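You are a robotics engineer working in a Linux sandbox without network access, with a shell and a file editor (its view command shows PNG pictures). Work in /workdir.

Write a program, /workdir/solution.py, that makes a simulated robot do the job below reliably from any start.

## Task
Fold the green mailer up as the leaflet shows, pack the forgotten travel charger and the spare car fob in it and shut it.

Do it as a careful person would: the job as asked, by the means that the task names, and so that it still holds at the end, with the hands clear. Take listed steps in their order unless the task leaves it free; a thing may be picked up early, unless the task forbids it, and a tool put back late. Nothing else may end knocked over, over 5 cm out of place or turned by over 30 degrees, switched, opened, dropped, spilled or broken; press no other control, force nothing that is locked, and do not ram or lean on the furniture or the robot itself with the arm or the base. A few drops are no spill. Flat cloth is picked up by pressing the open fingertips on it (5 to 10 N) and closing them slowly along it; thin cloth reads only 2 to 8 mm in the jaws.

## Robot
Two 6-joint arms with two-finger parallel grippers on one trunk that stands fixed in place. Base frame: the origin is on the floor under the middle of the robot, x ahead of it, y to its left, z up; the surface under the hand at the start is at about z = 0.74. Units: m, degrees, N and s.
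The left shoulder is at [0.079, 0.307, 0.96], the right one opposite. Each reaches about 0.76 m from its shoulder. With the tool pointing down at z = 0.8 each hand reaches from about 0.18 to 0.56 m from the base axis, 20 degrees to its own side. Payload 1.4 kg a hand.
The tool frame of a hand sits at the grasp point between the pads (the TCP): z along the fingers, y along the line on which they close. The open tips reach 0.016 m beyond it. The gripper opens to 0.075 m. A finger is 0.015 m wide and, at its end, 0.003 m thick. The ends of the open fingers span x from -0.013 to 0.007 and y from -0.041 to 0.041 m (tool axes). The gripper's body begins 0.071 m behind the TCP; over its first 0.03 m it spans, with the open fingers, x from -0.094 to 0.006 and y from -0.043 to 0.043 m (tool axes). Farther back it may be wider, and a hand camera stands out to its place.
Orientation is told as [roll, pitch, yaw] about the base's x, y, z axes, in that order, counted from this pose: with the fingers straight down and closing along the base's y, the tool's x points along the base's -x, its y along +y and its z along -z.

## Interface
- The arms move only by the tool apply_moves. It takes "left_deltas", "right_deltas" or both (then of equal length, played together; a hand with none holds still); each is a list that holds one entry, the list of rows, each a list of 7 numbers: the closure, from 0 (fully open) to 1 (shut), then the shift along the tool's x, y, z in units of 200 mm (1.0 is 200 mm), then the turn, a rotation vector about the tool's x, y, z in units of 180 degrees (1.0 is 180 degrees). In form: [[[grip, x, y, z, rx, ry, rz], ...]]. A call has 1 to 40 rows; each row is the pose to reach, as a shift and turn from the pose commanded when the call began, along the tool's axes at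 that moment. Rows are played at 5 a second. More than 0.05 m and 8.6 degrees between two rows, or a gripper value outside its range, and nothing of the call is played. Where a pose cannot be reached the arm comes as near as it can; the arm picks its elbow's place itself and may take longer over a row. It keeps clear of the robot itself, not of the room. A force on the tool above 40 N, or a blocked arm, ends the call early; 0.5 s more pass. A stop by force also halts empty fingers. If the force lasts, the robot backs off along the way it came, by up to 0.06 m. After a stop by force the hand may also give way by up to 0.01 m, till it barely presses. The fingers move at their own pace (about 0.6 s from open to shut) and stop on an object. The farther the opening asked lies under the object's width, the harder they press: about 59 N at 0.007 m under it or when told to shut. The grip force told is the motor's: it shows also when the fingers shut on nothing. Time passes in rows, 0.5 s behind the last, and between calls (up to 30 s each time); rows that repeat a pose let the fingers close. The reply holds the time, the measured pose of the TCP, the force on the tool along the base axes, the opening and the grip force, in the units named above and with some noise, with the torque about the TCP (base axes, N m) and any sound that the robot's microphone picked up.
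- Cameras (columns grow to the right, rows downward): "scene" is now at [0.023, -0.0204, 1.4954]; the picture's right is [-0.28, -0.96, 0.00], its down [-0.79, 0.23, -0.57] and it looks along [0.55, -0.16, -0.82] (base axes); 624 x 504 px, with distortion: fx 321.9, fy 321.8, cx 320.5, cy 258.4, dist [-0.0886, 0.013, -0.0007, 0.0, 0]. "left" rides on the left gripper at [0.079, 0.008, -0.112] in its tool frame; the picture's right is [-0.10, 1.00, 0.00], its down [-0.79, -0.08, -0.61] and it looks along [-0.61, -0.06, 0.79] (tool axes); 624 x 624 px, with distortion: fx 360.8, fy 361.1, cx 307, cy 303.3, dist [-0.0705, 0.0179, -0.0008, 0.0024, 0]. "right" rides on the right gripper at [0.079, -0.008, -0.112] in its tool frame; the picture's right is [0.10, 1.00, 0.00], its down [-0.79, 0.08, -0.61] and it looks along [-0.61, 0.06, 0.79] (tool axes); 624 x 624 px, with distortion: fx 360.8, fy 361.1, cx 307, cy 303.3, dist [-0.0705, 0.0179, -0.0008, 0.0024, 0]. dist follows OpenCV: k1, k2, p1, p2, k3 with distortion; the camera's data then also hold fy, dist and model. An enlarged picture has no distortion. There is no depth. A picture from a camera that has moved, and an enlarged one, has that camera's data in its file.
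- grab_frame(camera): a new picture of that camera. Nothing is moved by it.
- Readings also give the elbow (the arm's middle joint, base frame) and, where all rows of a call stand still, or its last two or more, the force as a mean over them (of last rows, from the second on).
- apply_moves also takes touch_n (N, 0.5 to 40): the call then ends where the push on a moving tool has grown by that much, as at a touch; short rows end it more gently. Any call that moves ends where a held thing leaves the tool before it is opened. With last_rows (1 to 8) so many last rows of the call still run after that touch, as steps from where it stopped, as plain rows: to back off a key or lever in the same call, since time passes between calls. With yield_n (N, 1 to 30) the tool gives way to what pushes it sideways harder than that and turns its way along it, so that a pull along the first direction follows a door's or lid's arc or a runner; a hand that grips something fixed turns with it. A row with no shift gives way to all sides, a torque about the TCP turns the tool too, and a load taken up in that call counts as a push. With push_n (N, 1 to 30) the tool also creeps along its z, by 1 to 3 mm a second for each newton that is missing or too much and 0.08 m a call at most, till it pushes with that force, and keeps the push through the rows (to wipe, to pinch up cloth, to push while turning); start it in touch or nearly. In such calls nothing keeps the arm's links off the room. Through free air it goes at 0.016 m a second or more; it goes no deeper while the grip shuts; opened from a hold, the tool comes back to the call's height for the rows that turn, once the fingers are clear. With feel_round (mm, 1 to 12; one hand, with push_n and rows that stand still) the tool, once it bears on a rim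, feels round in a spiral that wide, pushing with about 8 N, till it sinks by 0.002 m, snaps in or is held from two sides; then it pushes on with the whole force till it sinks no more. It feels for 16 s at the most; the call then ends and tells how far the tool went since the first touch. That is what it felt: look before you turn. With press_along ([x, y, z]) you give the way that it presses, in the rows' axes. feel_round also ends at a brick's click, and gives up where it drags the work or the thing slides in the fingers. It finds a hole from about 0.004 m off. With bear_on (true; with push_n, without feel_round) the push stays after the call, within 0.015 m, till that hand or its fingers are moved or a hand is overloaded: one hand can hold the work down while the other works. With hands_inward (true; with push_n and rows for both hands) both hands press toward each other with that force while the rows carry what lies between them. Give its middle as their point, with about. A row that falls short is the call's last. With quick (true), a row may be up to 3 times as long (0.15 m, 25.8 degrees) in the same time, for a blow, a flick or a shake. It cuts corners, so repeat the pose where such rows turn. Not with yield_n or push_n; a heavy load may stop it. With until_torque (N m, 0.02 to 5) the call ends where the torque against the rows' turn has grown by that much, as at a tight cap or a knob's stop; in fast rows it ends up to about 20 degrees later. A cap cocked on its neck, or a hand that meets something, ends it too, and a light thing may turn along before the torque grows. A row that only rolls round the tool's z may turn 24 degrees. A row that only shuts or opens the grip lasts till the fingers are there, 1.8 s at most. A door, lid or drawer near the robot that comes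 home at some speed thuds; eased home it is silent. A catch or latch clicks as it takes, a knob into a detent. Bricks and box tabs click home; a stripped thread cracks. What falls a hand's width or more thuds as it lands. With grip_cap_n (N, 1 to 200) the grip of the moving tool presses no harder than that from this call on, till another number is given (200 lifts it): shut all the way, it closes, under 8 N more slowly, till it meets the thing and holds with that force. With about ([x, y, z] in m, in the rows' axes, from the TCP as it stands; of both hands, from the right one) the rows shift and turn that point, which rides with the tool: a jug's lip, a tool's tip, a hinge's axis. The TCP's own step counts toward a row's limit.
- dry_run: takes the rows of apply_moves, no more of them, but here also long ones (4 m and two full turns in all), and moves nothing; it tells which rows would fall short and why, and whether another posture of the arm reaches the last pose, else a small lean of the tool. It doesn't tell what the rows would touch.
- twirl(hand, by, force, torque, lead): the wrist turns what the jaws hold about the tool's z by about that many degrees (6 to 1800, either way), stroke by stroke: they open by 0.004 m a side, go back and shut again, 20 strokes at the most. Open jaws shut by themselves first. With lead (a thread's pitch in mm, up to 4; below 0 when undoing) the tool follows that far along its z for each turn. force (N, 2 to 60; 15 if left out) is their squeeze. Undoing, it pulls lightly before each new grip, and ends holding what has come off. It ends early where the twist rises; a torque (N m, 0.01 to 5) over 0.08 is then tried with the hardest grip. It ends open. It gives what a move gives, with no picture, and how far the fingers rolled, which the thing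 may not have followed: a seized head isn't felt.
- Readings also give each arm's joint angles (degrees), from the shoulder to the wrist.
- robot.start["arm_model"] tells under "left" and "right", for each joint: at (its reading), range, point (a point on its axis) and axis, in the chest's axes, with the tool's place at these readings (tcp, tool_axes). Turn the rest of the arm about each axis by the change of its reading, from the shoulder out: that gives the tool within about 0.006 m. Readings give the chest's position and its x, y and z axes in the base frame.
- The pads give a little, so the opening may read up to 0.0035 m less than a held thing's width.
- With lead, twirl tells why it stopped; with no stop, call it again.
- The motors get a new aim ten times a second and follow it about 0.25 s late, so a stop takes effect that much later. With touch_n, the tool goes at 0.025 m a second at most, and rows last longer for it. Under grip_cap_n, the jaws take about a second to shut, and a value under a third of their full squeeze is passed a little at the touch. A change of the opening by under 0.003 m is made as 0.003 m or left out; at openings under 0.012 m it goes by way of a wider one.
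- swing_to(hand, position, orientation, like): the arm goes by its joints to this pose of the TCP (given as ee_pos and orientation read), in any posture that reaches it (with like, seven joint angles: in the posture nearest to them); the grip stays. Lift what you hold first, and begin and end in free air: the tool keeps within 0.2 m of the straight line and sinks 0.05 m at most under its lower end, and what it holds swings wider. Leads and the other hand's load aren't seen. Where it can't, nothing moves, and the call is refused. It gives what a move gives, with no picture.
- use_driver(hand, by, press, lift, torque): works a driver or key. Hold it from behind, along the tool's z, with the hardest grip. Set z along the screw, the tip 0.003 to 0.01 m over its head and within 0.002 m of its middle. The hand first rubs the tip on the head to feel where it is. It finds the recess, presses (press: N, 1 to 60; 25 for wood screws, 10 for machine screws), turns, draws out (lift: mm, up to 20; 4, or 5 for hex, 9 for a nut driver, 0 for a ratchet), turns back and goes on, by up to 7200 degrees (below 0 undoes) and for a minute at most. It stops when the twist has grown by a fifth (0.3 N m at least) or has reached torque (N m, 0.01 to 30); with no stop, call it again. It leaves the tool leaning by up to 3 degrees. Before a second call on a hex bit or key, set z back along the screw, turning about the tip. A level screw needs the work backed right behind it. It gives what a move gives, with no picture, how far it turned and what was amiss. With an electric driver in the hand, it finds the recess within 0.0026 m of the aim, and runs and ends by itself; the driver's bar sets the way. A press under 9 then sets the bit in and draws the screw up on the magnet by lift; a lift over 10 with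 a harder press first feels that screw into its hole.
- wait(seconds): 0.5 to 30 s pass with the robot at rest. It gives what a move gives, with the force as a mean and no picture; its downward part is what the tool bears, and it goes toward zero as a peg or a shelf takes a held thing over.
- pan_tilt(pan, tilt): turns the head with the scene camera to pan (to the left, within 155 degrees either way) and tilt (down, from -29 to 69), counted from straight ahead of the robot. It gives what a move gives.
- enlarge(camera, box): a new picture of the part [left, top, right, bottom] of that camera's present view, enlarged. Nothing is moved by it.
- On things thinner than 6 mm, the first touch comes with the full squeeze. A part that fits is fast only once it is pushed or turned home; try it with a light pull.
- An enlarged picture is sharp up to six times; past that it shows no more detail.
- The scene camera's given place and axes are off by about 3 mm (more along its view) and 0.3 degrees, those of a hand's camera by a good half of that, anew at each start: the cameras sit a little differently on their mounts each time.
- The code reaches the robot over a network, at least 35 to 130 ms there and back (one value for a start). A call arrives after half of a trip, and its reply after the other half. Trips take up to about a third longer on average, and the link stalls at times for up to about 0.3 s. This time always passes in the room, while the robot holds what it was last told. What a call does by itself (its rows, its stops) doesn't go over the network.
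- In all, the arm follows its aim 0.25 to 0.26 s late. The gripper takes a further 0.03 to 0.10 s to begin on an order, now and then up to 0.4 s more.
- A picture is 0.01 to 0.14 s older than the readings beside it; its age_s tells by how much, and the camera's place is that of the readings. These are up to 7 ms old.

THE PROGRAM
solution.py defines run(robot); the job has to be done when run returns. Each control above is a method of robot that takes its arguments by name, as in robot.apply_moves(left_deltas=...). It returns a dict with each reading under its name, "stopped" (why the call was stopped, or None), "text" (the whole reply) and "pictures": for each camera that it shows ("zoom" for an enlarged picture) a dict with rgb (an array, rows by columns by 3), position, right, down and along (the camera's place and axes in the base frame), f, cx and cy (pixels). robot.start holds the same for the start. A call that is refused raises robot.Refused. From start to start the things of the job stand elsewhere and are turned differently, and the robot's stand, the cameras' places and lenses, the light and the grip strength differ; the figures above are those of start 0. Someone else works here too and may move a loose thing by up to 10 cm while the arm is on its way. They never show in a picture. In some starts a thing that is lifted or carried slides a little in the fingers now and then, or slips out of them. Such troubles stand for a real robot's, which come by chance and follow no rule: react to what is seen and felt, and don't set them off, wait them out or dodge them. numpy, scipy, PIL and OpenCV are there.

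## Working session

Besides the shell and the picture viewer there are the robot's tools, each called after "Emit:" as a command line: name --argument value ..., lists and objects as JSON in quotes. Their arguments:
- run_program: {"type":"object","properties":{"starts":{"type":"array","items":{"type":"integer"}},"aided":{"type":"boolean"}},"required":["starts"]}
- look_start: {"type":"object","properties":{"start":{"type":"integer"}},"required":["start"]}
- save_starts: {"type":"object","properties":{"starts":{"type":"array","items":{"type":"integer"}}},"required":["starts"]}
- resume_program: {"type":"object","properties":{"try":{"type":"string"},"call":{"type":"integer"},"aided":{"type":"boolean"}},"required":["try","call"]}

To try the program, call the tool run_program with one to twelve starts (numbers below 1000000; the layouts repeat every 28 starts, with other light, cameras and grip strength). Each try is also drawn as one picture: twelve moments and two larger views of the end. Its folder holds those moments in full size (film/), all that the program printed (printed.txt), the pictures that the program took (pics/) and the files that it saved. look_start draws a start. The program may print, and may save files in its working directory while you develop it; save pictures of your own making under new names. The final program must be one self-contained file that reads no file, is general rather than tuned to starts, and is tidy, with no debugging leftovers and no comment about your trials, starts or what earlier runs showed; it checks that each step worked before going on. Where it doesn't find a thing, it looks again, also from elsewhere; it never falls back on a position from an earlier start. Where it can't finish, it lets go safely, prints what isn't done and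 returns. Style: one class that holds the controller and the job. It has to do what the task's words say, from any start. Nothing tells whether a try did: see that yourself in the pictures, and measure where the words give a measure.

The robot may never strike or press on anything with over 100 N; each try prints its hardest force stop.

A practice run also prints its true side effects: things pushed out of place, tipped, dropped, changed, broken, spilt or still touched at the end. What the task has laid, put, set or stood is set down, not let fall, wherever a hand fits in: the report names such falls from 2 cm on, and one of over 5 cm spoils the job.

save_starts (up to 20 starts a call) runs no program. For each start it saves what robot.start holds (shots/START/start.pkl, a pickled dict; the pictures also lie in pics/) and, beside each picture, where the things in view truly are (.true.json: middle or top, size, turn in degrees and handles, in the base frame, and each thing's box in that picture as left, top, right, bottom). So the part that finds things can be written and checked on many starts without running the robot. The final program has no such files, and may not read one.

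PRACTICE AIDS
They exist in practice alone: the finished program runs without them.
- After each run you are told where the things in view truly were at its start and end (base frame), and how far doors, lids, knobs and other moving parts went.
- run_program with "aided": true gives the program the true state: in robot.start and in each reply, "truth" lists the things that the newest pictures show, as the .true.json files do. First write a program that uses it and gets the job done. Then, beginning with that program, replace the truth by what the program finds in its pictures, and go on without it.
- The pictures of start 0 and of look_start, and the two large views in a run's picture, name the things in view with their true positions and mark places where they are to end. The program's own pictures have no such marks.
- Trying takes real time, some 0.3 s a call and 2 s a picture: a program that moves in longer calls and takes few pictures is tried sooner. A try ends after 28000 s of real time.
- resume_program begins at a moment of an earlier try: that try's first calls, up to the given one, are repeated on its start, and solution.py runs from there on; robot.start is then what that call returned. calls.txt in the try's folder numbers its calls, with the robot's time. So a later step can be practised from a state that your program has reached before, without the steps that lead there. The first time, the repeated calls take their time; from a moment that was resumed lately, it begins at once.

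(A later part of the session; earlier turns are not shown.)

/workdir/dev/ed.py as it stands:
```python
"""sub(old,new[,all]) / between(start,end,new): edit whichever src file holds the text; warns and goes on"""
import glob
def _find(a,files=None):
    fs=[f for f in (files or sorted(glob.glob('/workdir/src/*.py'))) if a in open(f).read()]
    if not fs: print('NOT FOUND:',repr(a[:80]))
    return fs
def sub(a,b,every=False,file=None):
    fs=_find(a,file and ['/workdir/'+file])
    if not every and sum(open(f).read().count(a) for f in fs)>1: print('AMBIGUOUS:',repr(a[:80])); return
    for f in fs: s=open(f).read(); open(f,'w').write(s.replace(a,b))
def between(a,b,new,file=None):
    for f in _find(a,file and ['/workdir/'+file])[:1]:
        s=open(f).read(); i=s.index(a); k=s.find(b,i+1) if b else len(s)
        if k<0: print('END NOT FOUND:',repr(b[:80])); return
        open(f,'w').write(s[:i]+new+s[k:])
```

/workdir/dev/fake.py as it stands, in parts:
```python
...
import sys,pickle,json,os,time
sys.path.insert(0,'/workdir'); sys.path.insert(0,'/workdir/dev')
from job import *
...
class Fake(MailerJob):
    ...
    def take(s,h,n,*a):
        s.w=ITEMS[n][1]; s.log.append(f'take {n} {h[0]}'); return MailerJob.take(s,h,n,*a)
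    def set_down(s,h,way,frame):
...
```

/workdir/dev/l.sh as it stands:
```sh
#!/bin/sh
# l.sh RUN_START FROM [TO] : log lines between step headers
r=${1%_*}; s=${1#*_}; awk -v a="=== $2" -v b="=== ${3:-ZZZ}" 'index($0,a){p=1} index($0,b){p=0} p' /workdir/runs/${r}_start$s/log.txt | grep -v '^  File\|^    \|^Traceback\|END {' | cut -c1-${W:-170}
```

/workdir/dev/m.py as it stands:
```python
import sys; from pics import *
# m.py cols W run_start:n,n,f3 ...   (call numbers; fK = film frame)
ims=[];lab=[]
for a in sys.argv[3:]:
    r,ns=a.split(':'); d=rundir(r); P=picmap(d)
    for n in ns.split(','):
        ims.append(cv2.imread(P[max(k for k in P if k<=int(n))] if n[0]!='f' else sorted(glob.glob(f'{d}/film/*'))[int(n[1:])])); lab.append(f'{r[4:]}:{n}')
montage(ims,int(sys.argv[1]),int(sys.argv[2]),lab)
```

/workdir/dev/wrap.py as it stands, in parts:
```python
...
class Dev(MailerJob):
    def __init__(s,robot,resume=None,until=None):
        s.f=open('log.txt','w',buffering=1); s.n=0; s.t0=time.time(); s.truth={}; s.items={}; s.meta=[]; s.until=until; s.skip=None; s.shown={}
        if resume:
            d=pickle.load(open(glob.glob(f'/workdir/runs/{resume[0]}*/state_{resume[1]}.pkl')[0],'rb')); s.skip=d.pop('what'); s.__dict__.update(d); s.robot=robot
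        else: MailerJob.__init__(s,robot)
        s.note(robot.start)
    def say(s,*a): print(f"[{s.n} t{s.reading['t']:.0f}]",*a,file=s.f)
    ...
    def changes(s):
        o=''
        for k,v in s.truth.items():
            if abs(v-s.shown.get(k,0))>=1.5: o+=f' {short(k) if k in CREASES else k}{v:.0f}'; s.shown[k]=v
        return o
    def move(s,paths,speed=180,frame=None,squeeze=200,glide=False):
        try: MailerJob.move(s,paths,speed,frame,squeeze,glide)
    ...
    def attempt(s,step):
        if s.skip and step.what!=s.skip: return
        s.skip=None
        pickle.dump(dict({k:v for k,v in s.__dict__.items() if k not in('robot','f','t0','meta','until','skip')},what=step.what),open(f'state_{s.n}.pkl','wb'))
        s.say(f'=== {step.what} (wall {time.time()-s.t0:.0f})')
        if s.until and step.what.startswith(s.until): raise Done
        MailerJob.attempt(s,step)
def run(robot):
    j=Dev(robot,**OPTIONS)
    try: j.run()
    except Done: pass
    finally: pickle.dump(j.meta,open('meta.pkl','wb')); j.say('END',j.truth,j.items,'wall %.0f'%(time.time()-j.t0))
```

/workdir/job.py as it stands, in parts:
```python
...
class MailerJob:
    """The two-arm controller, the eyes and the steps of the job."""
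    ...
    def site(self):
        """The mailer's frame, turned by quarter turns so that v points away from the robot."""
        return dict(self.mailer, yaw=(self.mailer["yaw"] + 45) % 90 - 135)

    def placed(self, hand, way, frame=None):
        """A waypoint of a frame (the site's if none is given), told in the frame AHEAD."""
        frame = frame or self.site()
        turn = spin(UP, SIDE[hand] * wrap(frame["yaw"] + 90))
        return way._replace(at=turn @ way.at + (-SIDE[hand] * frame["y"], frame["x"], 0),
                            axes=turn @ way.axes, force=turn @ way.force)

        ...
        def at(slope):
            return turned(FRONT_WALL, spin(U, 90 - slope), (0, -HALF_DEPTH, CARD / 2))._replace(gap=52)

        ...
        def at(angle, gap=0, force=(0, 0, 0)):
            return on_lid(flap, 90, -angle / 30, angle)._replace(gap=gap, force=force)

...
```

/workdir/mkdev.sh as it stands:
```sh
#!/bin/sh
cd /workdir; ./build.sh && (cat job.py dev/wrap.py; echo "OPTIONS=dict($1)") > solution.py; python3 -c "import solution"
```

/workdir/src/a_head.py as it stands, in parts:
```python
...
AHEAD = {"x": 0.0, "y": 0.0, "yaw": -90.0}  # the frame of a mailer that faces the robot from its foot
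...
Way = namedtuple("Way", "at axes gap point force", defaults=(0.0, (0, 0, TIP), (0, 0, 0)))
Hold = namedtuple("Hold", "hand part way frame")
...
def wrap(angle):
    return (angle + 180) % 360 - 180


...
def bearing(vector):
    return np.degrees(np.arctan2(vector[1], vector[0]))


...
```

Emit:
run_program --starts '[26,17,13,4]' --aided true

```text
start 26: the program crashed; ended at 194 s after 109 calls; force stops 0; side effects: lp box front is still touched; picture: runs/051_start26/film.png
truly, at the start (base frame, m): green mailer middle [0.391, 0.058, 0.741], turned -167.0 degrees; forgotten travel charger middle [0.384, 0.519, 0.75], turned 21.0 degrees; green mailer inside top [0.392, 0.054, 0.743], turned -167.0 degrees; spare car fob middle [0.504, -0.335, 0.748], turned 76.0 degrees; green mailer tuck flap middle [0.449, -0.202, 0.741], turned to -0.0 degrees (shut 90.0, open 0.0); green mailer right lid wing middle [0.323, -0.143, 0.741], turned to 0.0 degrees (shut 90.0, open 0.0); green mailer lid middle [0.43, -0.119, 0.741], turned to -0.0 degrees (shut 90.0, open 0.0)
truly, at the end (base frame, m): green mailer middle [0.382, -0.004, 0.742], turned -90.0 degrees; forgotten travel charger middle [0.384, 0.519, 0.75], turned 21.0 degrees; green mailer inside top [0.386, -0.004, 0.743], turned -90.0 degrees; spare car fob middle [0.565, -0.326, 0.748], turned -1.0 degrees; green mailer front wall middle [0.323, -0.004, 0.775], turned to 85.8 degrees (shut 90.0, open 0.0); green mailer right front ear middle [0.322, -0.122, 0.774], turned to -1.0 degrees (shut 90.0, open 0.0); green mailer right outer wall middle [0.382, -0.134, 0.742], turned to 0.4 degrees (shut 90.0, open 0.0); green mailer back wall middle [0.449, -0.004, 0.774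], turned to 74.4 degrees (shut 90.0, open 0.0); green mailer right wall top middle [0.382, -0.171, 0.742], turned to -0.0 degrees (shut 90.0, open 0.0); green mailer right back ear middle [0.449, -0.122, 0.773], turned to -1.0 degrees (shut 90.0, open 0.0); green mailer left front ear middle [0.322, 0.115, 0.773], turned to -1.0 degrees (shut 90.0, open 0.0); green mailer lid middle [0.472, -0.004, 0.86], turned to 1.3 degrees (shut 90.0, open 0.0); green mailer right lid wing middle [0.472, -0.114, 0.861], turned to 0.3 degrees (shut 90.0, open 0.0); green mailer right inner wall middle [0.382, -0.207, 0.743], turned to -0.0 degrees (shut 90.0, open 0.0); green mailer left outer wall middle [0.383, 0.126, 0.742], turned to 0.6 degrees (shut 90.0, open 0.0); green mailer left inner wall middle [0.383, 0.199, 0.742], turned to -0.0 degrees (shut 90.0, open 0.0)
truly, parts that move: green mailer tuck flap turns from 90 (shut) to 0 (open) degrees: -0 at the start, -0 to 31.5 on the way, 12 at the end; green mailer right lid wing turns from 90 (shut) to 0 (open) degrees: 0 at the start, 0 to 0.3 on the way, 0.3 at the end; green mailer lid turns from 90 (shut) to 0 (open) degrees: -0 at the start, -0 to 12.4 on the way, 1.3 at the end; green mailer front wall turns from 90 (shut) to 0 (open) degrees: 0 at the start, 0 to 139.4 on the way, 85.8 at the end; green mailer right front ear turns from 90 (shut) to 0 (open) degrees: -0 at the start, -9 to 0.1 on the way, -1 at the end; green mailer left front ear turns from 90 (shut) to 0 (open) degrees: -0 at the start, -9 to 0.1 on the way, -1 at the end; green mailer back wall turns from 90 (shut) to 0 (open) degrees: -0 at the start, -0.1 to 138.2 on the way, 74.4 at the end; green mailer right back ear turns from 90 (shut)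 to 0 (open) degrees: 0 at the start, -6.6 to 0.3 on the way, -1 at the end
Traceback (most recent call last):
  File "solution.py", line 1503, in run
    try: j.run()
         ~~~~~^^
  File "solution.py", line 1417, in run
    self.attempt(step)
    ~~~~~~~~~~~~^^^^^^
  File "solution.py", line 1497, in attempt
    pickle.dump(dict({k:v for k,v in s.__dict__.items() if k not in('robot','f','t0','meta','until','skip')},what=step.what),open(f'state_{s.n}.pkl','wb'))
    ~~~~~~~~~~~^^^^^^^^^^^^^^^^^^^^^^^^^^^^^^^^^^^^^^^^^^^^^^^^^^^^^^^^^^^^^^^^^^^^^^^^^^^^^^^^^^^^^^^^^^^^^^^^^^^^^^^^^^^^^^^^^^^^^^^^^^^^^^^^^^^^^^^^^^^^
_pickle.PicklingError: Can't pickle <class '<run_path>.Hold'>: import of module '<run_path>' failed

start 17: the program crashed; ended at 253 s after 143 calls; force stops 0; side effects: lp box front is still touched; picture: runs/051_start17/film.png
truly, at the start (base frame, m): green mailer middle [0.456, -0.157, 0.741], turned -103.0 degrees; forgotten travel charger middle [0.638, 0.025, 0.75], turned 28.0 degrees; green mailer inside top [0.46, -0.158, 0.743], turned -103.0 degrees; spare car fob middle [0.55, -0.478, 0.748], turned 73.0 degrees; green mailer right inner wall middle [0.409, -0.354, 0.741], turned to 0.0 degrees (shut 90.0, open 0.0); green mailer right wall top middle [0.418, -0.319, 0.741], turned to 0.0 degrees (shut 90.0, open 0.0); green mailer right front ear middle [0.341, -0.251, 0.741], turned to -0.0 degrees (shut 90.0, open 0.0); green mailer right outer wall middle [0.426, -0.283, 0.741], turned to -0.0 degrees (shut 90.0, open 0.0); green mailer left inner wall middle [0.503, 0.041, 0.741], turned to 0.0 degrees (shut 90.0, open 0.0)
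truly, at the end (base frame, m): green mailer middle [0.401, -0.005, 0.743], turned -90.0 degrees; forgotten travel charger middle [0.604, 0.262, 0.75], turned -2.0 degrees; green mailer inside top [0.405, -0.005, 0.745], turned -90.0 degrees; green mailer front wall middle [0.341, -0.005, 0.776], turned to 85.7 degrees (shut 90.0, open 0.0); green mailer right front ear middle [0.34, -0.123, 0.777], turned to -0.9 degrees (shut 90.0, open 0.0); green mailer right outer wall middle [0.4, -0.135, 0.745], turned to -0.5 degrees (shut 90.0, open 0.0); green mailer back wall middle [0.466, -0.005, 0.776], turned to 76.4 degrees (shut 90.0, open 0.0); green mailer right wall top middle [0.4, -0.172, 0.745], turned to -0.1 degrees (shut 90.0, open 0.0); green mailer right back ear middle [0.466, -0.124, 0.776], turned to -1.0 degrees (shut 90.0, open 0.0); green mailer left front ear middle [0.341, 0.114, 0.773], turned to -0.9 degrees (shut 90.0, open 0.0); green mailer lid middle [0.487, -0.004, 0.863], turned to 0.3 degrees (shut 90.0, open 0.0); green mailer right lid wing middle [0.486, -0.114, 0.865], turned to 0.9 degrees (shut 90.0, open 0.0); green mailer right inner wall middle [0.4, -0.209, 0.745], turned to -0.0 degrees (shut 90.0, open 0.0); green mailer left outer wall middle [0.401, 0.125, 0.742], turned to 1.2 degrees (shut 90.0, open 0.0); green mailer left inner wall middle [0.401, 0.198, 0.742], turned to -0.0 degrees (shut 90.0, open 0.0); green mailer left back ear middle [0.466, 0.113, 0.772], turned to -1.0 degrees (shut 90.0, open 0.0)
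truly, parts that move: green mailer right inner wall turns from 90 (shut) to 0 (open) degrees: 0 at the start, 0 to 0 on the way, -0 at the end; green mailer right wall top turns from 90 (shut) to 0 (open) degrees: 0 at the start, -0.1 to 0 on the way, -0.1 at the end; green mailer right front ear turns from 90 (shut) to 0 (open) degrees: -0 at the start, -8.3 to 0.1 on the way, -0.9 at the end; green mailer right outer wall turns from 90 (shut) to 0 (open) degrees: -0 at the start, -0.7 to -0 on the way, -0.5 at the end; green mailer left inner wall turns from 90 (shut) to 0 (open) degrees: 0 at the start, 0 to 0 on the way, -0 at the end; green mailer right back ear turns from 90 (shut) to 0 (open) degrees: 0 at the start, -7.1 to 0.2 on the way, -1 at the end; green mailer front wall turns from 90 (shut) to 0 (open) degrees: 0 at the start, 0 to 139 on the way, 85.7 at the end; green mailer right lid wing turns from 90 (shut) to 0 (open) degrees: 0 at the start, 0 to 1 on the way, 0.9 at the end
raise the back wall: the right hand cannot reach a place on its path
while drawing back, a move was cut short: a pose was out of reach
Traceback (most recent call last):
  File "solution.py", line 1503, in run
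    try: j.run()
         ~~~~~^^
  File "solution.py", line 1417, in run
    self.attempt(step)
    ~~~~~~~~~~~~^^^^^^
  File "solution.py", line 1497, in attempt
    pickle.dump(dict({k:v for k,v in s.__dict__.items() if k not in('robot','f','t0','meta','until','skip')},what=step.what),open(f'state_{s.n}.pkl','wb'))
    ~~~~~~~~~~~^^^^^^^^^^^^^^^^^^^^^^^^^^^^^^^^^^^^^^^^^^^^^^^^^^^^^^^^^^^^^^^^^^^^^^^^^^^^^^^^^^^^^^^^^^^^^^^^^^^^^^^^^^^^^^^^^^^^^^^^^^^^^^^^^^^^^^^^^^^^
_pickle.PicklingError: Can't pickle <class '<run_path>.Hold'>: import of module '<run_path>' failed

start 13: the program crashed; ended at 248 s after 141 calls; force stops 0; side effects: lp box front is still touched; picture: runs/051_start13/film.png
truly, at the start (base frame, m): green mailer middle [0.448, 0.016, 0.741], turned -12.0 degrees; forgotten travel charger middle [0.268, 0.414, 0.75], turned -12.0 degrees; green mailer inside top [0.449, 0.02, 0.743], turned -12.0 degrees; spare car fob middle [0.528, -0.344, 0.748], turned -66.0 degrees; green mailer left back ear middle [0.35, 0.128, 0.741], turned to 0.0 degrees (shut 90.0, open 0.0); green mailer left wall top middle [0.284, 0.05, 0.741], turned to 0.0 degrees (shut 90.0, open 0.0); green mailer left outer wall middle [0.321, 0.043, 0.741], turned to -0.0 degrees (shut 90.0, open 0.0); green mailer left inner wall middle [0.249, 0.057, 0.741], turned to 0.0 degrees (shut 90.0, open 0.0); green mailer left lid wing middle [0.377, 0.215, 0.741], turned to 0.0 degrees (shut 90.0, open 0.0); green mailer back wall middle [0.466, 0.106, 0.741], turned to -0.0 degrees (shut 90.0, open 0.0); green mailer left front ear middle [0.314, -0.048, 0.741], turned to -0.0 degrees (shut 90.0, open 0.0); green mailer lid middle [0.484, 0.193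, 0.741], turned to -0.0 degrees (shut 90.0, open 0.0); green mailer tuck flap middle [0.502, 0.277, 0.741], turned to -0.0 degrees (shut 90.0, open 0.0); green mailer front wall middle [0.43, -0.073, 0.741], turned to 0.0 degrees (shut 90.0, open 0.0); green mailer right back ear middle [0.582, 0.08, 0.741], turned to 0.0 degrees (shut 90.0, open 0.0); green mailer right lid wing middle [0.592, 0.171, 0.741], turned to 0.0 degrees (shut 90.0, open 0.0)
truly, at the end (base frame, m): green mailer middle [0.377, 0.007, 0.742], turned -90.0 degrees; green mailer inside top [0.381, 0.007, 0.744], turned -90.0 degrees; spare car fob middle [0.55, -0.336, 0.748], turned -3.0 degrees; green mailer front wall middle [0.318, 0.007, 0.776], turned to 86.5 degrees (shut 90.0, open 0.0); green mailer left front ear middle [0.318, 0.125, 0.776], turned to -0.8 degrees (shut 90.0, open 0.0); green mailer left outer wall middle [0.377, 0.137, 0.744], turned to 0.1 degrees (shut 90.0, open 0.0); green mailer back wall middle [0.443, 0.006, 0.775], turned to 75.1 degrees (shut 90.0, open 0.0); green mailer left wall top middle [0.378, 0.174, 0.744], turned to -0.0 degrees (shut 90.0, open 0.0); green mailer left back ear middle [0.444, 0.125, 0.774], turned to -0.9 degrees (shut 90.0, open 0.0); green mailer right front ear middle [0.317, -0.112, 0.773], turned to -0.8 degrees (shut 90.0, open 0.0); green mailer lid middle [0.466, 0.006, 0.861], turned to 0.2 degrees (shut 90.0, open 0.0); green mailer left lid wing middle [0.466, 0.115, 0.862], turned to 0.2 degrees (shut 90.0, open 0.0); green mailer right outer wall middle [0.377, -0.123, 0.742], turned to 0.9 degrees (shut 90.0, open 0.0); green mailer left inner wall middle [0.378, 0.21, 0.744], turned to -0.0 degrees (shut 90.0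, open 0.0); green mailer right inner wall middle [0.376, -0.196, 0.742], turned to 0.0 degrees (shut 90.0, open 0.0); green mailer right back ear middle [0.443, -0.112, 0.772], turned to -0.9 degrees (shut 90.0, open 0.0)
truly, parts that move: green mailer left back ear turns from 90 (shut) to 0 (open) degrees: 0 at the start, -7.4 to 0.2 on the way, -0.9 at the end; green mailer left wall top turns from 90 (shut) to 0 (open) degrees: 0 at the start, 0 to 0 on the way, -0 at the end; green mailer left outer wall turns from 90 (shut) to 0 (open) degrees: -0 at the start, -0 to 0.1 on the way, 0.1 at the end; green mailer left inner wall turns from 90 (shut) to 0 (open) degrees: 0 at the start, 0 to 0 on the way, -0 at the end; green mailer left lid wing turns from 90 (shut) to 0 (open) degrees: 0 at the start, 0 to 0.2 on the way, 0.2 at the end; green mailer back wall turns from 90 (shut) to 0 (open) degrees: -0 at the start, -0 to 138.6 on the way, 75.1 at the end; green mailer left front ear turns from 90 (shut) to 0 (open) degrees: -0 at the start, -13.2 to 0.2 on the way, -0.8 at the end; green mailer lid turns from 90 (shut) to 0 (open) degrees: -0 at the start, -0.1 to 11.2 on the way, 0.2 at the end
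clear the charger out of the way: the jaws did not shut on the charger's sides
Traceback (most recent call last):
  File "solution.py", line 1503, in run
    try: j.run()
         ~~~~~^^
  File "solution.py", line 1417, in run
    self.attempt(step)
    ~~~~~~~~~~~~^^^^^^
  File "solution.py", line 1497, in attempt
    pickle.dump(dict({k:v for k,v in s.__dict__.items() if k not in('robot','f','t0','meta','until','skip')},what=step.what),open(f'state_{s.n}.pkl','wb'))
    ~~~~~~~~~~~^^^^^^^^^^^^^^^^^^^^^^^^^^^^^^^^^^^^^^^^^^^^^^^^^^^^^^^^^^^^^^^^^^^^^^^^^^^^^^^^^^^^^^^^^^^^^^^^^^^^^^^^^^^^^^^^^^^^^^^^^^^^^^^^^^^^^^^^^^^^
_pickle.PicklingError: Can't pickle <class '<run_path>.Hold'>: import of module '<run_path>' failed

start 4: the program crashed; ended at 237 s after 134 calls; force stops 0; side effects: lp box front is still touched; picture: runs/051_start4/film.png
truly, at the start (base frame, m): green mailer middle [0.38, -0.023, 0.741], turned -94.0 degrees; forgotten travel charger middle [0.517, 0.191, 0.75], turned -83.0 degrees; green mailer inside top [0.384, -0.023, 0.743], turned -94.0 degrees; spare car fob middle [0.415, -0.405, 0.748], turned -149.0 degrees; green mailer right inner wall middle [0.367, -0.226, 0.741], turned to 0.0 degrees (shut 90.0, open 0.0); green mailer right wall top middle [0.37, -0.19, 0.741], turned to 0.0 degrees (shut 90.0, open 0.0); green mailer right outer wall middle [0.372, -0.153, 0.741], turned to -0.0 degrees (shut 90.0, open 0.0); green mailer right front ear middle [0.283, -0.136, 0.741], turned to -0.0 degrees (shut 90.0, open 0.0); green mailer right back ear middle [0.462, -0.147, 0.741], turned to 0.0 degrees (shut 90.0, open 0.0); green mailer front wall middle [0.29, -0.017, 0.741], turned to 0.0 degrees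 (shut 90.0, open 0.0); green mailer right lid wing middle [0.553, -0.144, 0.741], turned to 0.0 degrees (shut 90.0, open 0.0); green mailer back wall middle [0.471, -0.029, 0.741], turned to -0.0 degrees (shut 90.0, open 0.0); green mailer left inner wall middle [0.393, 0.18, 0.741], turned to 0.0 degrees (shut 90.0, open 0.0); green mailer lid middle [0.56, -0.035, 0.741], turned to -0.0 degrees (shut 90.0, open 0.0); green mailer left wall top middle [0.391, 0.143, 0.741], turned to 0.0 degrees (shut 90.0, open 0.0); green mailer left front ear middle [0.298, 0.101, 0.741], turned to -0.0 degrees (shut 90.0, open 0.0)
truly, at the end (base frame, m): green mailer middle [0.385, -0.004, 0.742], turned -91.0 degrees; forgotten travel charger middle [0.563, 0.271, 0.75], turned -4.0 degrees; green mailer inside top [0.389, -0.004, 0.743], turned -91.0 degrees; green mailer front wall middle [0.326, -0.003, 0.775], turned to 86.7 degrees (shut 90.0, open 0.0); green mailer right front ear middle [0.324, -0.121, 0.774], turned to -0.8 degrees (shut 90.0, open 0.0); green mailer right outer wall middle [0.384, -0.134, 0.742], turned to 0.1 degrees (shut 90.0, open 0.0); green mailer back wall middle [0.452, -0.004, 0.774], turned to 74.2 degrees (shut 90.0, open 0.0); green mailer right wall top middle [0.384, -0.17, 0.742], turned to -0.1 degrees (shut 90.0, open 0.0); green mailer right back ear middle [0.451, -0.123, 0.773], turned to -0.9 degrees (shut 90.0, open 0.0); green mailer left front ear middle [0.327, 0.116, 0.774], turned to -0.8 degrees (shut 90.0, open 0.0); green mailer lid middle [0.476, -0.004, 0.86], turned to 0.2 degrees (shut 90.0, open 0.0); green mailer right lid wing middle [0.475, -0.114, 0.86], turned to 0.2 degrees (shut 90.0, open 0.0); green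 mailer right inner wall middle [0.383, -0.207, 0.742], turned to -0.1 degrees (shut 90.0, open 0.0); green mailer left outer wall middle [0.387, 0.126, 0.742], turned to 0.8 degrees (shut 90.0, open 0.0); green mailer left inner wall middle [0.387, 0.2, 0.743], turned to -0.0 degrees (shut 90.0, open 0.0); green mailer left back ear middle [0.453, 0.114, 0.772], turned to -0.9 degrees (shut 90.0, open 0.0)
truly, parts that move: green mailer right inner wall turns from 90 (shut) to 0 (open) degrees: 0 at the start, -0.1 to 0 on the way, -0.1 at the end; green mailer right wall top turns from 90 (shut) to 0 (open) degrees: 0 at the start, -0.1 to 0 on the way, -0.1 at the end; green mailer right outer wall turns from 90 (shut) to 0 (open) degrees: -0 at the start, -0 to 0.3 on the way, 0.1 at the end; green mailer right front ear turns from 90 (shut) to 0 (open) degrees: -0 at the start, -10.1 to 0.2 on the way, -0.8 at the end; green mailer right back ear turns from 90 (shut) to 0 (open) degrees: 0 at the start, -7.4 to 0.3 on the way, -0.9 at the end; green mailer front wall turns from 90 (shut) to 0 (open) degrees: 0 at the start, 0 to 139.9 on the way, 86.7 at the end; green mailer right lid wing turns from 90 (shut) to 0 (open) degrees: 0 at the start, 0 to 0.2 on the way, 0.2 at the end; green mailer back wall turns from 90 (shut) to 0 (open) degrees: -0 at the start, -0 to 138.6 on the way, 74.2 at the end
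Traceback (most recent call last):
  File "solution.py", line 1503, in run
    try: j.run()
         ~~~~~^^
  File "solution.py", line 1417, in run
    self.attempt(step)
    ~~~~~~~~~~~~^^^^^^
  File "solution.py", line 1497, in attempt
    pickle.dump(dict({k:v for k,v in s.__dict__.items() if k not in('robot','f','t0','meta','until','skip')},what=step.what),open(f'state_{s.n}.pkl','wb'))
    ~~~~~~~~~~~^^^^^^^^^^^^^^^^^^^^^^^^^^^^^^^^^^^^^^^^^^^^^^^^^^^^^^^^^^^^^^^^^^^^^^^^^^^^^^^^^^^^^^^^^^^^^^^^^^^^^^^^^^^^^^^^^^^^^^^^^^^^^^^^^^^^^^^^^^^^
_pickle.PicklingError: Can't pickle <class '<run_path>.Hold'>: import of module '<run_path>' failed
```

```bash
cd /workdir; PYTHONPATH=dev python3 - <<'X'
from ed import *
between("        pickle.dump(dict({k:v for k,v in s.__dict__","        s.say(f'===","""        d=dict({k:v for k,v in s.__dict__.items() if k not in('robot','f','t0','meta','until','skip')},what=step.what)
        if s.held: d['held']=(*s.held[:2],tuple(s.held.way),s.held.frame)
        try: pickle.dump(d,open(f'state_{s.n}.pkl','wb'))
        except Exception as e: s.say('no state',e)
""",file='dev/wrap.py')
sub("s.__dict__.update(d); s.robot=robot","s.__dict__.update(d); s.robot=robot; s.held=s.held and Hold(*s.held[:2],Way(*s.held[2]),s.held[3])",file='dev/wrap.py')
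sub("    except Done: pass\n","    except Done: pass\n    except Exception: traceback.print_exc(file=j.f); print('DEV CRASH')\n",file='dev/wrap.py')
X
dev/l.sh 051_13 "clear the charger" "clear the fob" | head -14; dev/l.sh 051_17 "raise the back" "raise the front"; for s in 26 17 13 4; do dev/l.sh 051_$s "turn the flat" "learn" | grep LOOK | cut -d' ' -f4-6 | tr '\n' ';'; echo; done; dev/l.sh 051_17 "turn the mailer"
```

```text
[23 t31] === clear the charger out of the way (wall 79)
[24 t33]  l[490,290,200] e[-1,1,-1] F[-3,-2,-1] r[490,290,200] e[1,0,-1] F[1,-1,1] | 
[26 t33] item charger [272.  413.8 -10.8] err [ 4.  -0.2  1.2] 0.99
[27 t36]  l[417,268,112] e[1,0,1] F[2,1,0] | 
[28 t36] item charger [268.  418.8 -11.5] err [0.  4.8 0.5] 0.99
[29 t38]  l[419,268,7] e[9,11,11] F[-3,-1,12] | 
[30 t42]  l[419,268,7] e[22,28,13] F[1,2,6] | 
[30 t42] WITHDRAW
RuntimeError: the jaws did not shut on the charger's sides
[36 t48] LOOK(0.3s) x453(+5.3) y18(+2.0) yaw-11(+0.6) 
[37 t50]  l[490,290,200] e[-2,-1,0] F[-1,-1,0] r[490,290,200] e[0,-1,0] F[-1,0,0] | 
[39 t50] item charger [332.4 432.9 -11.5] err [ 3.4 -0.1 -0.5] 0.99
[40 t52]  l[436,318,108] e[0,1,0] F[1,0,0] | 
[41 t52] item charger [329.2 439.4 -10.8] err [0.2 6.4 0.2] 0.99
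[96 t147] === raise the back wall (wall 380)
[97 t150]  l[30,0,43] e[1,1,1] F[0,0,1] | 
[98 t152]  l[30,0,3] e[3,0,-3] F[-2,1,15] | 
[99 t154]  r[310,0,48] e[-1,-1,-1] F[-3,1,1] | 
[100 t156]  r[310,0,2] e[0,0,-1] F[-1,0,2] | 
[100 t156]   table dz 0.5
[101 t158]  r[281,0,5] e[4,0,-2] F[4,-3,-2] | 
[101 t158]  r[190,0,78] e[95,0,-75] F[4,-3,-2] | 
[101 t158] WITHDRAW
RuntimeError: the right hand cannot reach a place on its path
[104 t164]   !! left hand out of reach, approached as far as the arm can: row 4 (row 4: joint 4 at its end (1 is at the shoulder); short by 0.017 m and 0.0 degrees)
[110 t170] LOOK(0.6s) x418(-0.6) y37(+3.6) yaw-178(+0.2) F9(-1) T12(-1)
[111 t174]  l[30,0,43] e[0,0,1] F[0,1,1] |  y33
[112 t176]  l[30,0,3] e[2,-1,-3] F[0,-1,15] | 
[113 t178]  r[310,0,48] e[1,-1,0] F[-4,2,2] | 
[114 t180]  r[310,0,2] e[2,0,0] F[-1,0,2] | 
[114 t180]   table dz 0.1
[115 t181]  r[281,0,5] e[3,0,-1] F[1,-1,-1] | 
[116 t183]  r[190,0,78] e[5,-2,-10] F[2,-2,-2] |  B18 L11
[117 t185]  r[36,0,163] e[1,0,-3] F[0,-2,0] |  B93 L9
[118 t189]  r[108,0,19] e[0,0,0] F[-2,0,3] |  B38 L1
[119 t192]  r[15,0,31] e[12,-2,0] F[-2,-8,8] |  RBE-5 B138 LBE-5
[121 t203]  r[89,0,43] e[0,1,0] F[-1,0,0] |  y35 RBE-1 B79 LBE-1
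[122 t205]  r[240,0,90] e[-1,-2,-2] F[-3,2,0] l[60,0,63] e[1,0,-2] F[1,-1,-1] | 
[123 t207]  l[270,375,175] e[1,-1,-1] F[2,0,0] r[270,375,175] e[0,0,-1] F[3,0,0] | 
[124 t207] LOOK(0.6s) x418(-1.4) y38(+2.9) yaw-178(-0.1) F10(-1) B79(-0) T12(-0)
x382(+2.8) y32(+3.5) yaw-183(+0.4);
x427(-1.4) y-49(+3.9) yaw-152(-0.6);x416(-1.0) y45(+2.7) yaw-185(-0.6);x418(-1.3) y33(+3.2) yaw-177(-0.0);
x393(+5.7) y-34(+1.9) yaw-3(+0.7);
x384(-0.4) y18(-0.0) yaw-135(-0.2);x378(+0.2) y40(+0.6) yaw-164(-0.3);x376(+0.2) y43(+0.3) yaw-174(-0.4);x379(+0.4) y42(+0.6) yaw-176(-0.3);
[137 t241] === turn the mailer to the front (wall 609)
[138 t244]  r[10,-30,268] e[1,-3,1] F[-3,-4,-3] | 
[139 t247]  r[30,-63,43] e[1,-1,3] F[0,0,0] | 
[140 t248]  r[30,-60,43] e[0,0,2] F[-1,-1,0] w2.2 |  y28 F85 B77
[141 t251]  r[30,338,44] e[0,2,0] F[-2,-2,0] w2.2 |  x401 y-5 yaw-90
[142 t253]  r[30,-60,43] e[0,-1,-1] F[0,-2,4] w2.2 | 
[143 t253] LOOK(0.6s) x402(+0.6) y-2(+3.3) yaw-90(-0.3) F84(-2) B77(+1) T13(+0) RO-3(-3)
```

```bash
cd /workdir; PYTHONPATH=dev python3 - <<'X'
from ed import *
sub("s.log.append(f'take {n} {h[0]}')","R=a[1].axes; s.log.append(f'take {n[0]}{h[0]} cam{bearing(R[:,0]):.0f} lean{np.degrees(np.arccos(-R[2,2])):.0f} at({a[0][\"x\"]:.0f},{a[0][\"y\"]:.0f},{a[0][\"yaw\"]:.0f})')",file='dev/fake.py')
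X
(python3 dev/fake.py 0,2,4,6,8,10,12,14,16,18,20,22,24,26 > tmp/f0.txt 2>&1 & python3 dev/fake.py 1,3,5,7,9,11,13,15,17,19,21,23,25,27 > tmp/f1.txt 2>&1; wait); cat tmp/f0.txt tmp/f1.txt | grep -o "take [cf][lr] cam[-0-9]* lean[0-9]* at([-0-9,]*)" | grep -v 'cam\(0\|180\|-180\|-0\) lean30'; python3 dev/m.py 2 600 051_13:28,41
```

```text
take fr cam-165 lean45 at(680,-392,-72)
take cl cam30 lean30 at(629,214,74)
take cl cam30 lean10 at(268,414,-12)
take fr cam15 lean30 at(560,-540,75)
take cl cam15 lean45 at(638,25,28)
take fr cam165 lean30 at(550,-478,73)
```

View /workdir/tmp/a.png

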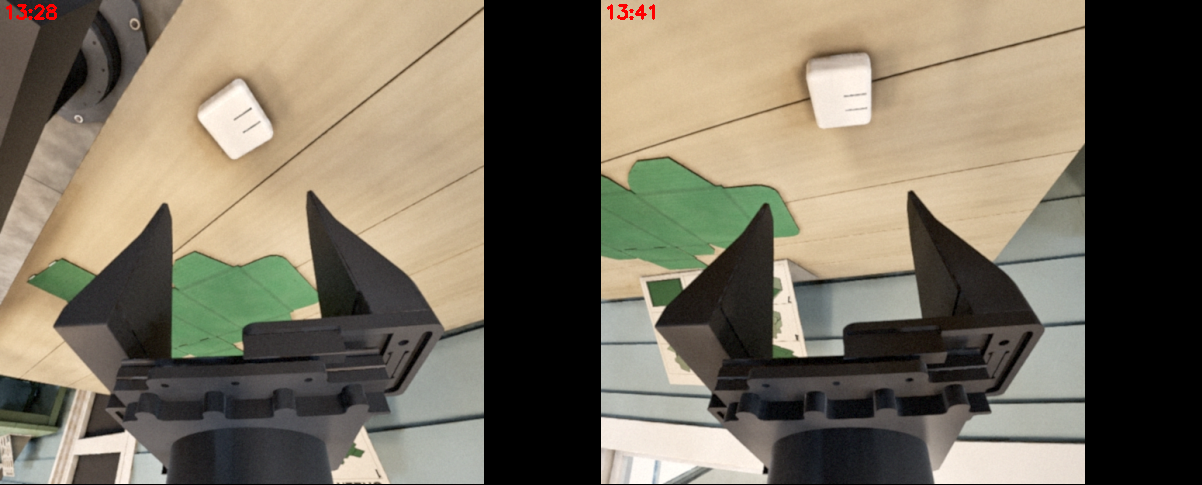

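```bash
cd /workdir; PYTHONPATH=dev python3 - <<'X'
from ed import *
sub("""        return o
    def move(""","""        for k,v in s.items.items():
            if np.abs(wrap(v-s.shown.get(k,v))).max()>=2: o+=f' {k}{np.round(v).astype(int).tolist()}'; s.shown[k]=v
            s.shown.setdefault(k,v)
        return o
    def move(""",file='dev/wrap.py')
X
cat > tmp/t2.py <<'E'
import sys,io,contextlib; sys.path[:0]=['/workdir','/workdir/dev']
from fake import *
rec={}
class G(Fake):
    def attempt(s,step):
        if step.what.startswith('clear'): return
        if step.what.startswith('pack'): s.it={'charger':dict(x=550,y=300,yaw=0),'fob':dict(x=550,y=-330,yaw=0)}
        if step.what.startswith('turn the flat'): s.mailer.update(x=s.X+s.d[0],y=s.goal['y']+s.d[1],yaw=s.goal['yaw']+s.d[2]); s.front_edge=s.X-80; return
        if step.what.startswith('fold in') and s.mailer['y']==0: s.mailer.update(x=s.mailer['x']+s.d[0],y=s.d[1],yaw=-90+s.d[2])
        Fake.attempt(s,step)
    def play(s,goals,*a,**k):
        for h in goals: s.command[h]=goals[h][-1]; s.ideal[h]=s.goals[h][-1]
    def plan(s,h,w):
        q,m=MailerJob.plan(s,h,w)
        if sys._getframe(1).f_code.co_name=='move':
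            L=s.arms[h]['limits']; i=np.minimum(q-L[:,0],L[:,1]-q).argmin(); k=(s.what.replace('left','').replace('right',''),s.n,i+1)
            if m<rec.get(k,(99,))[0]: rec[k]=(m,q[i],s.X,s.d)
            return q,max(m,5)
        return q,m
for X in (385,420):
  for d in [(a,b,c) for a,b in((10,0),(-10,0),(0,10),(0,-10)) for c in(-4.5,4.5)]:
    j=G(26); j.X=X; j.d=d
    with contextlib.redirect_stdout(io.StringIO()): j.run()
print(j.arms['right']['limits'].T)
for k,v in rec.items():
    if v[0]<12: print(k,'margin %.0f q %.0f'%v[:2],*v[2:])
E
python3 tmp/t2.py
```

```text
[[-148.  -88.    2.  -88.    2. -118.]
 [ 173.  118.  168.   88.  178.  118.]]
('raise the back wall', 6, np.int64(5)) margin 8 q 10 420 (10, 0, -4.5)
('raise the back wall', 7, np.int64(5)) margin 10 q 12 385 (0, 10, 4.5)
('raise the back wall', 8, np.int64(5)) margin 10 q 12 420 (0, -10, -4.5)
('fold in the  back ear', 3, np.int64(4)) margin -99 q 100 385 (10, 0, 4.5)
('fold in the  back ear', 6, np.int64(4)) margin -99 q 84 385 (10, 0, -4.5)
('fold in the  back ear', 7, np.int64(4)) margin 8 q -80 385 (-10, 0, 4.5)
('fold in the  back ear', 1, np.int64(4)) margin -4 q 92 420 (10, 0, -4.5)
('roll in the  side', 13, np.int64(4)) margin -99 q 105 420 (10, 0, 4.5)
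('pack the charger', 5, np.int64(3)) margin 9 q 159 385 (-10, 0, 4.5)
('pack the fob', 5, np.int64(3)) margin 9 q 159 385 (-10, 0, -4.5)
('bend the  wing', 1, np.int64(4)) margin -2 q 90 420 (10, 0, 4.5)
('bend the  wing', 3, np.int64(4)) margin -2 q 90 420 (10, 0, -4.5)
('bend the  wing', 4, np.int64(4)) margin -99 q 102 385 (10, 0, -4.5)
('bend the  wing', 6, np.int64(4)) margin -99 q 102 385 (10, 0, 4.5)
('bend the tuck flap', 1, np.int64(4)) margin 5 q 83 420 (10, 0, -4.5)
('bend the tuck flap', 5, np.int64(3)) margin 8 q 160 385 (-10, 0, 4.5)
('bend the tuck flap', 5, np.int64(4)) margin -8 q -96 385 (-10, 0, 4.5)
('bend the tuck flap', 6, np.int64(3)) margin 8 q 160 385 (-10, 0, 4.5)
('lower the lid', 1, np.int64(4)) margin -99 q 88 420 (10, 0, -4.5)
('tuck the flap in', 4, np.int64(3)) margin 7 q 161 385 (-10, 0, 4.5)
('raise the back wall', 3, np.int64(4)) margin 11 q 77 420 (0, -10, 4.5)
('raise the back wall', 6, np.int64(4)) margin -99 q 99 420 (10, 0, 4.5)
('bend the  wing', 8, np.int64(4)) margin 6 q 82 420 (10, 0, 4.5)
('curl the tuck flap', 2, np.int64(3)) margin -99 q 3 385 (10, 0, 4.5)
('curl the tuck flap', 5, np.int64(3)) margin -99 q -1 385 (10, 0, 4.5)
('tuck the flap in', 2, np.int64(3)) margin -99 q 3 385 (10, 0, 4.5)
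('tuck the flap in', 5, np.int64(3)) margin -99 q -1 385 (10, 0, 4.5)
('fold in the  back ear', 3, np.int64(3)) margin -9 q -7 420 (10, 0, -4.5)
('fold in the  back ear', 6, np.int64(3)) margin -99 q -4 420 (10, 0, -4.5)
```

```bash
cd /workdir; cat > dev/reach.py <<'E'
"""reach.py [margin]: for every waypoint, the range of the mailer's x at which it keeps the margin (yaw +-3, y +-8)"""
import sys,io,contextlib; sys.path[:0]=['/workdir','/workdir/dev']
from fake import *
M=float(sys.argv[1]) if len(sys.argv)>1 else 6; W=[]
class G(Fake):
    def attempt(s,step):
        if step.what.startswith('clear'): return
        if step.what.startswith('pack'): s.it={'charger':dict(x=550,y=300,yaw=0),'fob':dict(x=550,y=-330,yaw=0)}
        if step.what.startswith('turn the flat'): s.mailer.update(s.goal); return
        Fake.attempt(s,step)
    def play(s,goals,*a,**k):
        for h in goals: s.command[h]=goals[h][-1]; s.ideal[h]=s.goals[h][-1]
    def move(s,paths,speed=180,frame=None,*a,**k):
        if frame is not AHEAD:
            fr=sys._getframe(1)
            for h,p in paths.items():
                for i,w in enumerate(p): W.append((s.what,fr.f_code.co_name,fr.f_lineno,i,h,w,dict(frame or s.site())))
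        Fake.move(s,paths,speed,frame,*a,**k)
j=G(26)
with contextlib.redirect_stdout(io.StringIO()): j.run()
seen=set()
for what,fn,line,i,h,w,f in W:
    key=(fn,line,i,tuple(np.round(w.at/6)),tuple(np.round(w.axes[:,2]*8)))
    if key in seen: continue
    seen.add(key); A=abs(f['y'])>20; need=(372,430) if A else (372,408)
    def ok(x):
        r=[j.plan(h,j.placed(h,w,dict(f,x=x,y=f['y']+dy,yaw=f['yaw']+dw))) for dy,dw in((8,3),(-8,-3),(8,-3),(-8,3))]; return min(r,key=lambda a:a[1])
    bad=[(x,ok(x)) for x in need]; bad=[(x,r) for x,r in bad if r[1]<M]
    for x,r in bad:
        st=-5 if x>390 else 5; lim=next((x2 for x2 in range(x,x+14*st,st) if ok(x2)[1]>=M),None)
        print(f'{what[:22]:22} {fn}:{line}[{i}] {h[0]} at{w.at} {"max" if st<0 else "min"} x {lim} q{r[0]}')
E
python3 dev/reach.py
```

```text
learn where the hands  calibrate:447[0] l at[140. 380.  84.] min x None q[  7.  84.   5.  87.  90. -16.]
learn where the hands  calibrate:447[0] l at[140. 380.  84.] max x None q[  7.  84.   5.  85.  90. -15.]
learn where the hands  calibrate:447[1] l at[140. 380.  84.] min x None q[  7.  84.   5.  87.  90. -16.]
learn where the hands  calibrate:447[1] l at[140. 380.  84.] max x None q[  7.  84.   5.  85.  90. -15.]
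learn where the hands  calibrate:447[2] l at[140. 380.  84.] min x None q[  7.  84.   5.  87.  90. -16.]
learn where the hands  calibrate:447[2] l at[140. 380.  84.] max x None q[  7.  84.   5.  85.  90. -15.]
learn where the hands  calibrate:447[0] l at[140. 400.  84.] min x None q[  9.  84.   5.  87.  88. -68.]
learn where the hands  calibrate:447[0] l at[140. 400.  84.] max x None q[  8.  84.   5.  85.  87. -63.]
learn where the hands  calibrate:447[1] l at[140. 400.  84.] min x None q[  9.  84.   5.  87.  88. -68.]
learn where the hands  calibrate:447[1] l at[140. 400.  84.] max x None q[  8.  84.   5.  85.  87. -63.]
learn where the hands  calibrate:447[2] l at[140. 400.  84.] min x None q[  9.  84.   5.  87.  88. -68.]
learn where the hands  calibrate:447[2] l at[140. 400.  84.] max x None q[  8.  84.   5.  85.  87. -63.]
learn where the hands  calibrate:447[0] l at[160. 380.  84.] min x None q[-4. 86.  5. 84. 59.  1.]
learn where the hands  calibrate:447[0] l at[160. 380.  84.] max x None q[-3. 86.  5. 82. 61.  1.]
learn where the hands  calibrate:447[1] l at[160. 380.  84.] min x None q[-4. 86.  5. 84. 59.  1.]
learn where the hands  calibrate:447[1] l at[160. 380.  84.] max x None q[-3. 86.  5. 82. 61.  1.]
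learn where the hands  calibrate:447[2] l at[160. 380.  84.] min x None q[-4. 86.  5. 84. 59.  1.]
learn where the hands  calibrate:447[2] l at[160. 380.  84.] max x None q[-3. 86.  5. 82. 61.  1.]
learn where the hands  calibrate:447[0] l at[120. 420. 104.] min x None q[  6.  82.   5.  69.  78. -26.]
learn where the hands  calibrate:447[0] l at[120. 420. 104.] max x None q[  6.  83.   5.  68.  79. -24.]
learn where the hands  calibrate:447[1] l at[120. 420. 104.] min x None q[  6.  82.   5.  69.  78. -26.]
learn where the hands  calibrate:447[1] l at[120. 420. 104.] max x None q[  6.  83.   5.  68.  79. -24.]
learn where the hands  calibrate:447[2] l at[120. 420. 104.] min x None q[  6.  82.   5.  69.  78. -26.]
learn where the hands  calibrate:447[2] l at[120. 420. 104.] max x None q[  6.  83.   5.  68.  79. -24.]
learn where the hands  calibrate:447[0] l at[140. 320.  84.] min x None q[ 6. 83.  5. 89. 90. 19.]
learn where the hands  calibrate:447[0] l at[140. 320.  84.] max x None q[ 6. 84.  5. 87. 91. 17.]
learn where the hands  calibrate:447[1] l at[140. 320.  84.] min x None q[ 6. 83.  5. 89. 90. 19.]
learn where the hands  calibrate:447[1] l at[140. 320.  84.] max x None q[ 6. 84.  5. 87. 91. 17.]
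learn where the hands  calibrate:447[2] l at[140. 320.  84.] min x None q[ 6. 83.  5. 89. 90. 19.]
learn where the hands  calibrate:447[2] l at[140. 320.  84.] max x None q[ 6. 84.  5. 87. 91. 17.]
learn where the hands  calibrate:447[0] l at[200. 390.  70.] min x None q[-9. 90.  5. 85. 42. -6.]
learn where the hands  calibrate:447[0] l at[200. 390.  70.] max x None q[-9. 89.  5. 82. 45. -4.]
learn where the hands  calibrate:447[1] l at[200. 390.  70.] min x None q[-9. 90.  5. 85. 42. -6.]
learn where the hands  calibrate:447[1] l at[200. 390.  70.] max x None q[-9. 89.  5. 82. 45. -4.]
learn where the hands  calibrate:447[2] l at[200. 390.  70.] min x None q[-9. 90.  5. 85. 42. -6.]
learn where the hands  calibrate:447[2] l at[200. 390.  70.] max x None q[-9. 89.  5. 82. 45. -4.]
learn where the hands  calibrate:447[0] l at[170. 400. 120.] min x None q[  0.  80.   7.  86.  60. -77.]
learn where the hands  calibrate:447[0] l at[170. 400. 120.] max x None q[  0.  81.   5.  83.  61. -71.]
learn where the hands  calibrate:447[1] l at[170. 400. 120.] min x None q[  0.  80.   7.  86.  60. -77.]
learn where the hands  calibrate:447[1] l at[170. 400. 120.] max x None q[  0.  81.   5.  83.  61. -71.]
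learn where the hands  calibrate:447[2] l at[170. 400. 120.] min x None q[  0.  80.   7.  86.  60. -77.]
learn where the hands  calibrate:447[2] l at[170. 400. 120.] max x None q[  0.  81.   5.  83.  61. -71.]
learn where the hands  calibrate:447[0] l at[110. 380. 110.] min x None q[11. 81.  5. 68. 96. 12.]
learn where the hands  calibrate:447[0] l at[110. 380. 110.] max x None q[10. 82.  5. 67. 95. 11.]
learn where the hands  calibrate:447[1] l at[110. 380. 110.] min x None q[11. 81.  5. 68. 96. 12.]
learn where the hands  calibrate:447[1] l at[110. 380. 110.] max x None q[10. 82.  5. 67. 95. 11.]
learn where the hands  calibrate:447[2] l at[110. 380. 110.] min x None q[11. 81.  5. 68. 96. 12.]
learn where the hands  calibrate:447[2] l at[110. 380. 110.] max x None q[10. 82.  5. 67. 95. 11.]
raise the back wall    raise_back_wall:1068[1] r at[258.   0.  67.] max x 400 q[-12.  72.  60.  87.  23. -42.]
raise the back wall    raise_back_wall:1068[2] r at[222.   0.  74.] min x None q[-10.  66.  82.  84.  16. -53.]
raise the back wall    raise_back_wall:1068[2] r at[222.   0.  74.] max x None q[ -9.  77.  57.  95.  15. -50.]
fold in the right back pinch_lid:1131[0] l at[168.  70. 224.] max x 378 q[  4.  41.  53.  87.  45. -89.]
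bend the left wing     overbend_flap:1182[1] l at[195.  77. 169.] max x 373 q[ -6.  64.  40.  91.  31. -18.]
bend the tuck flap     kink_tuck:1260[3] l at[ 55.  42. 183.] min x 382 q[ 22.  28. 161. -83.  51. -84.]
```

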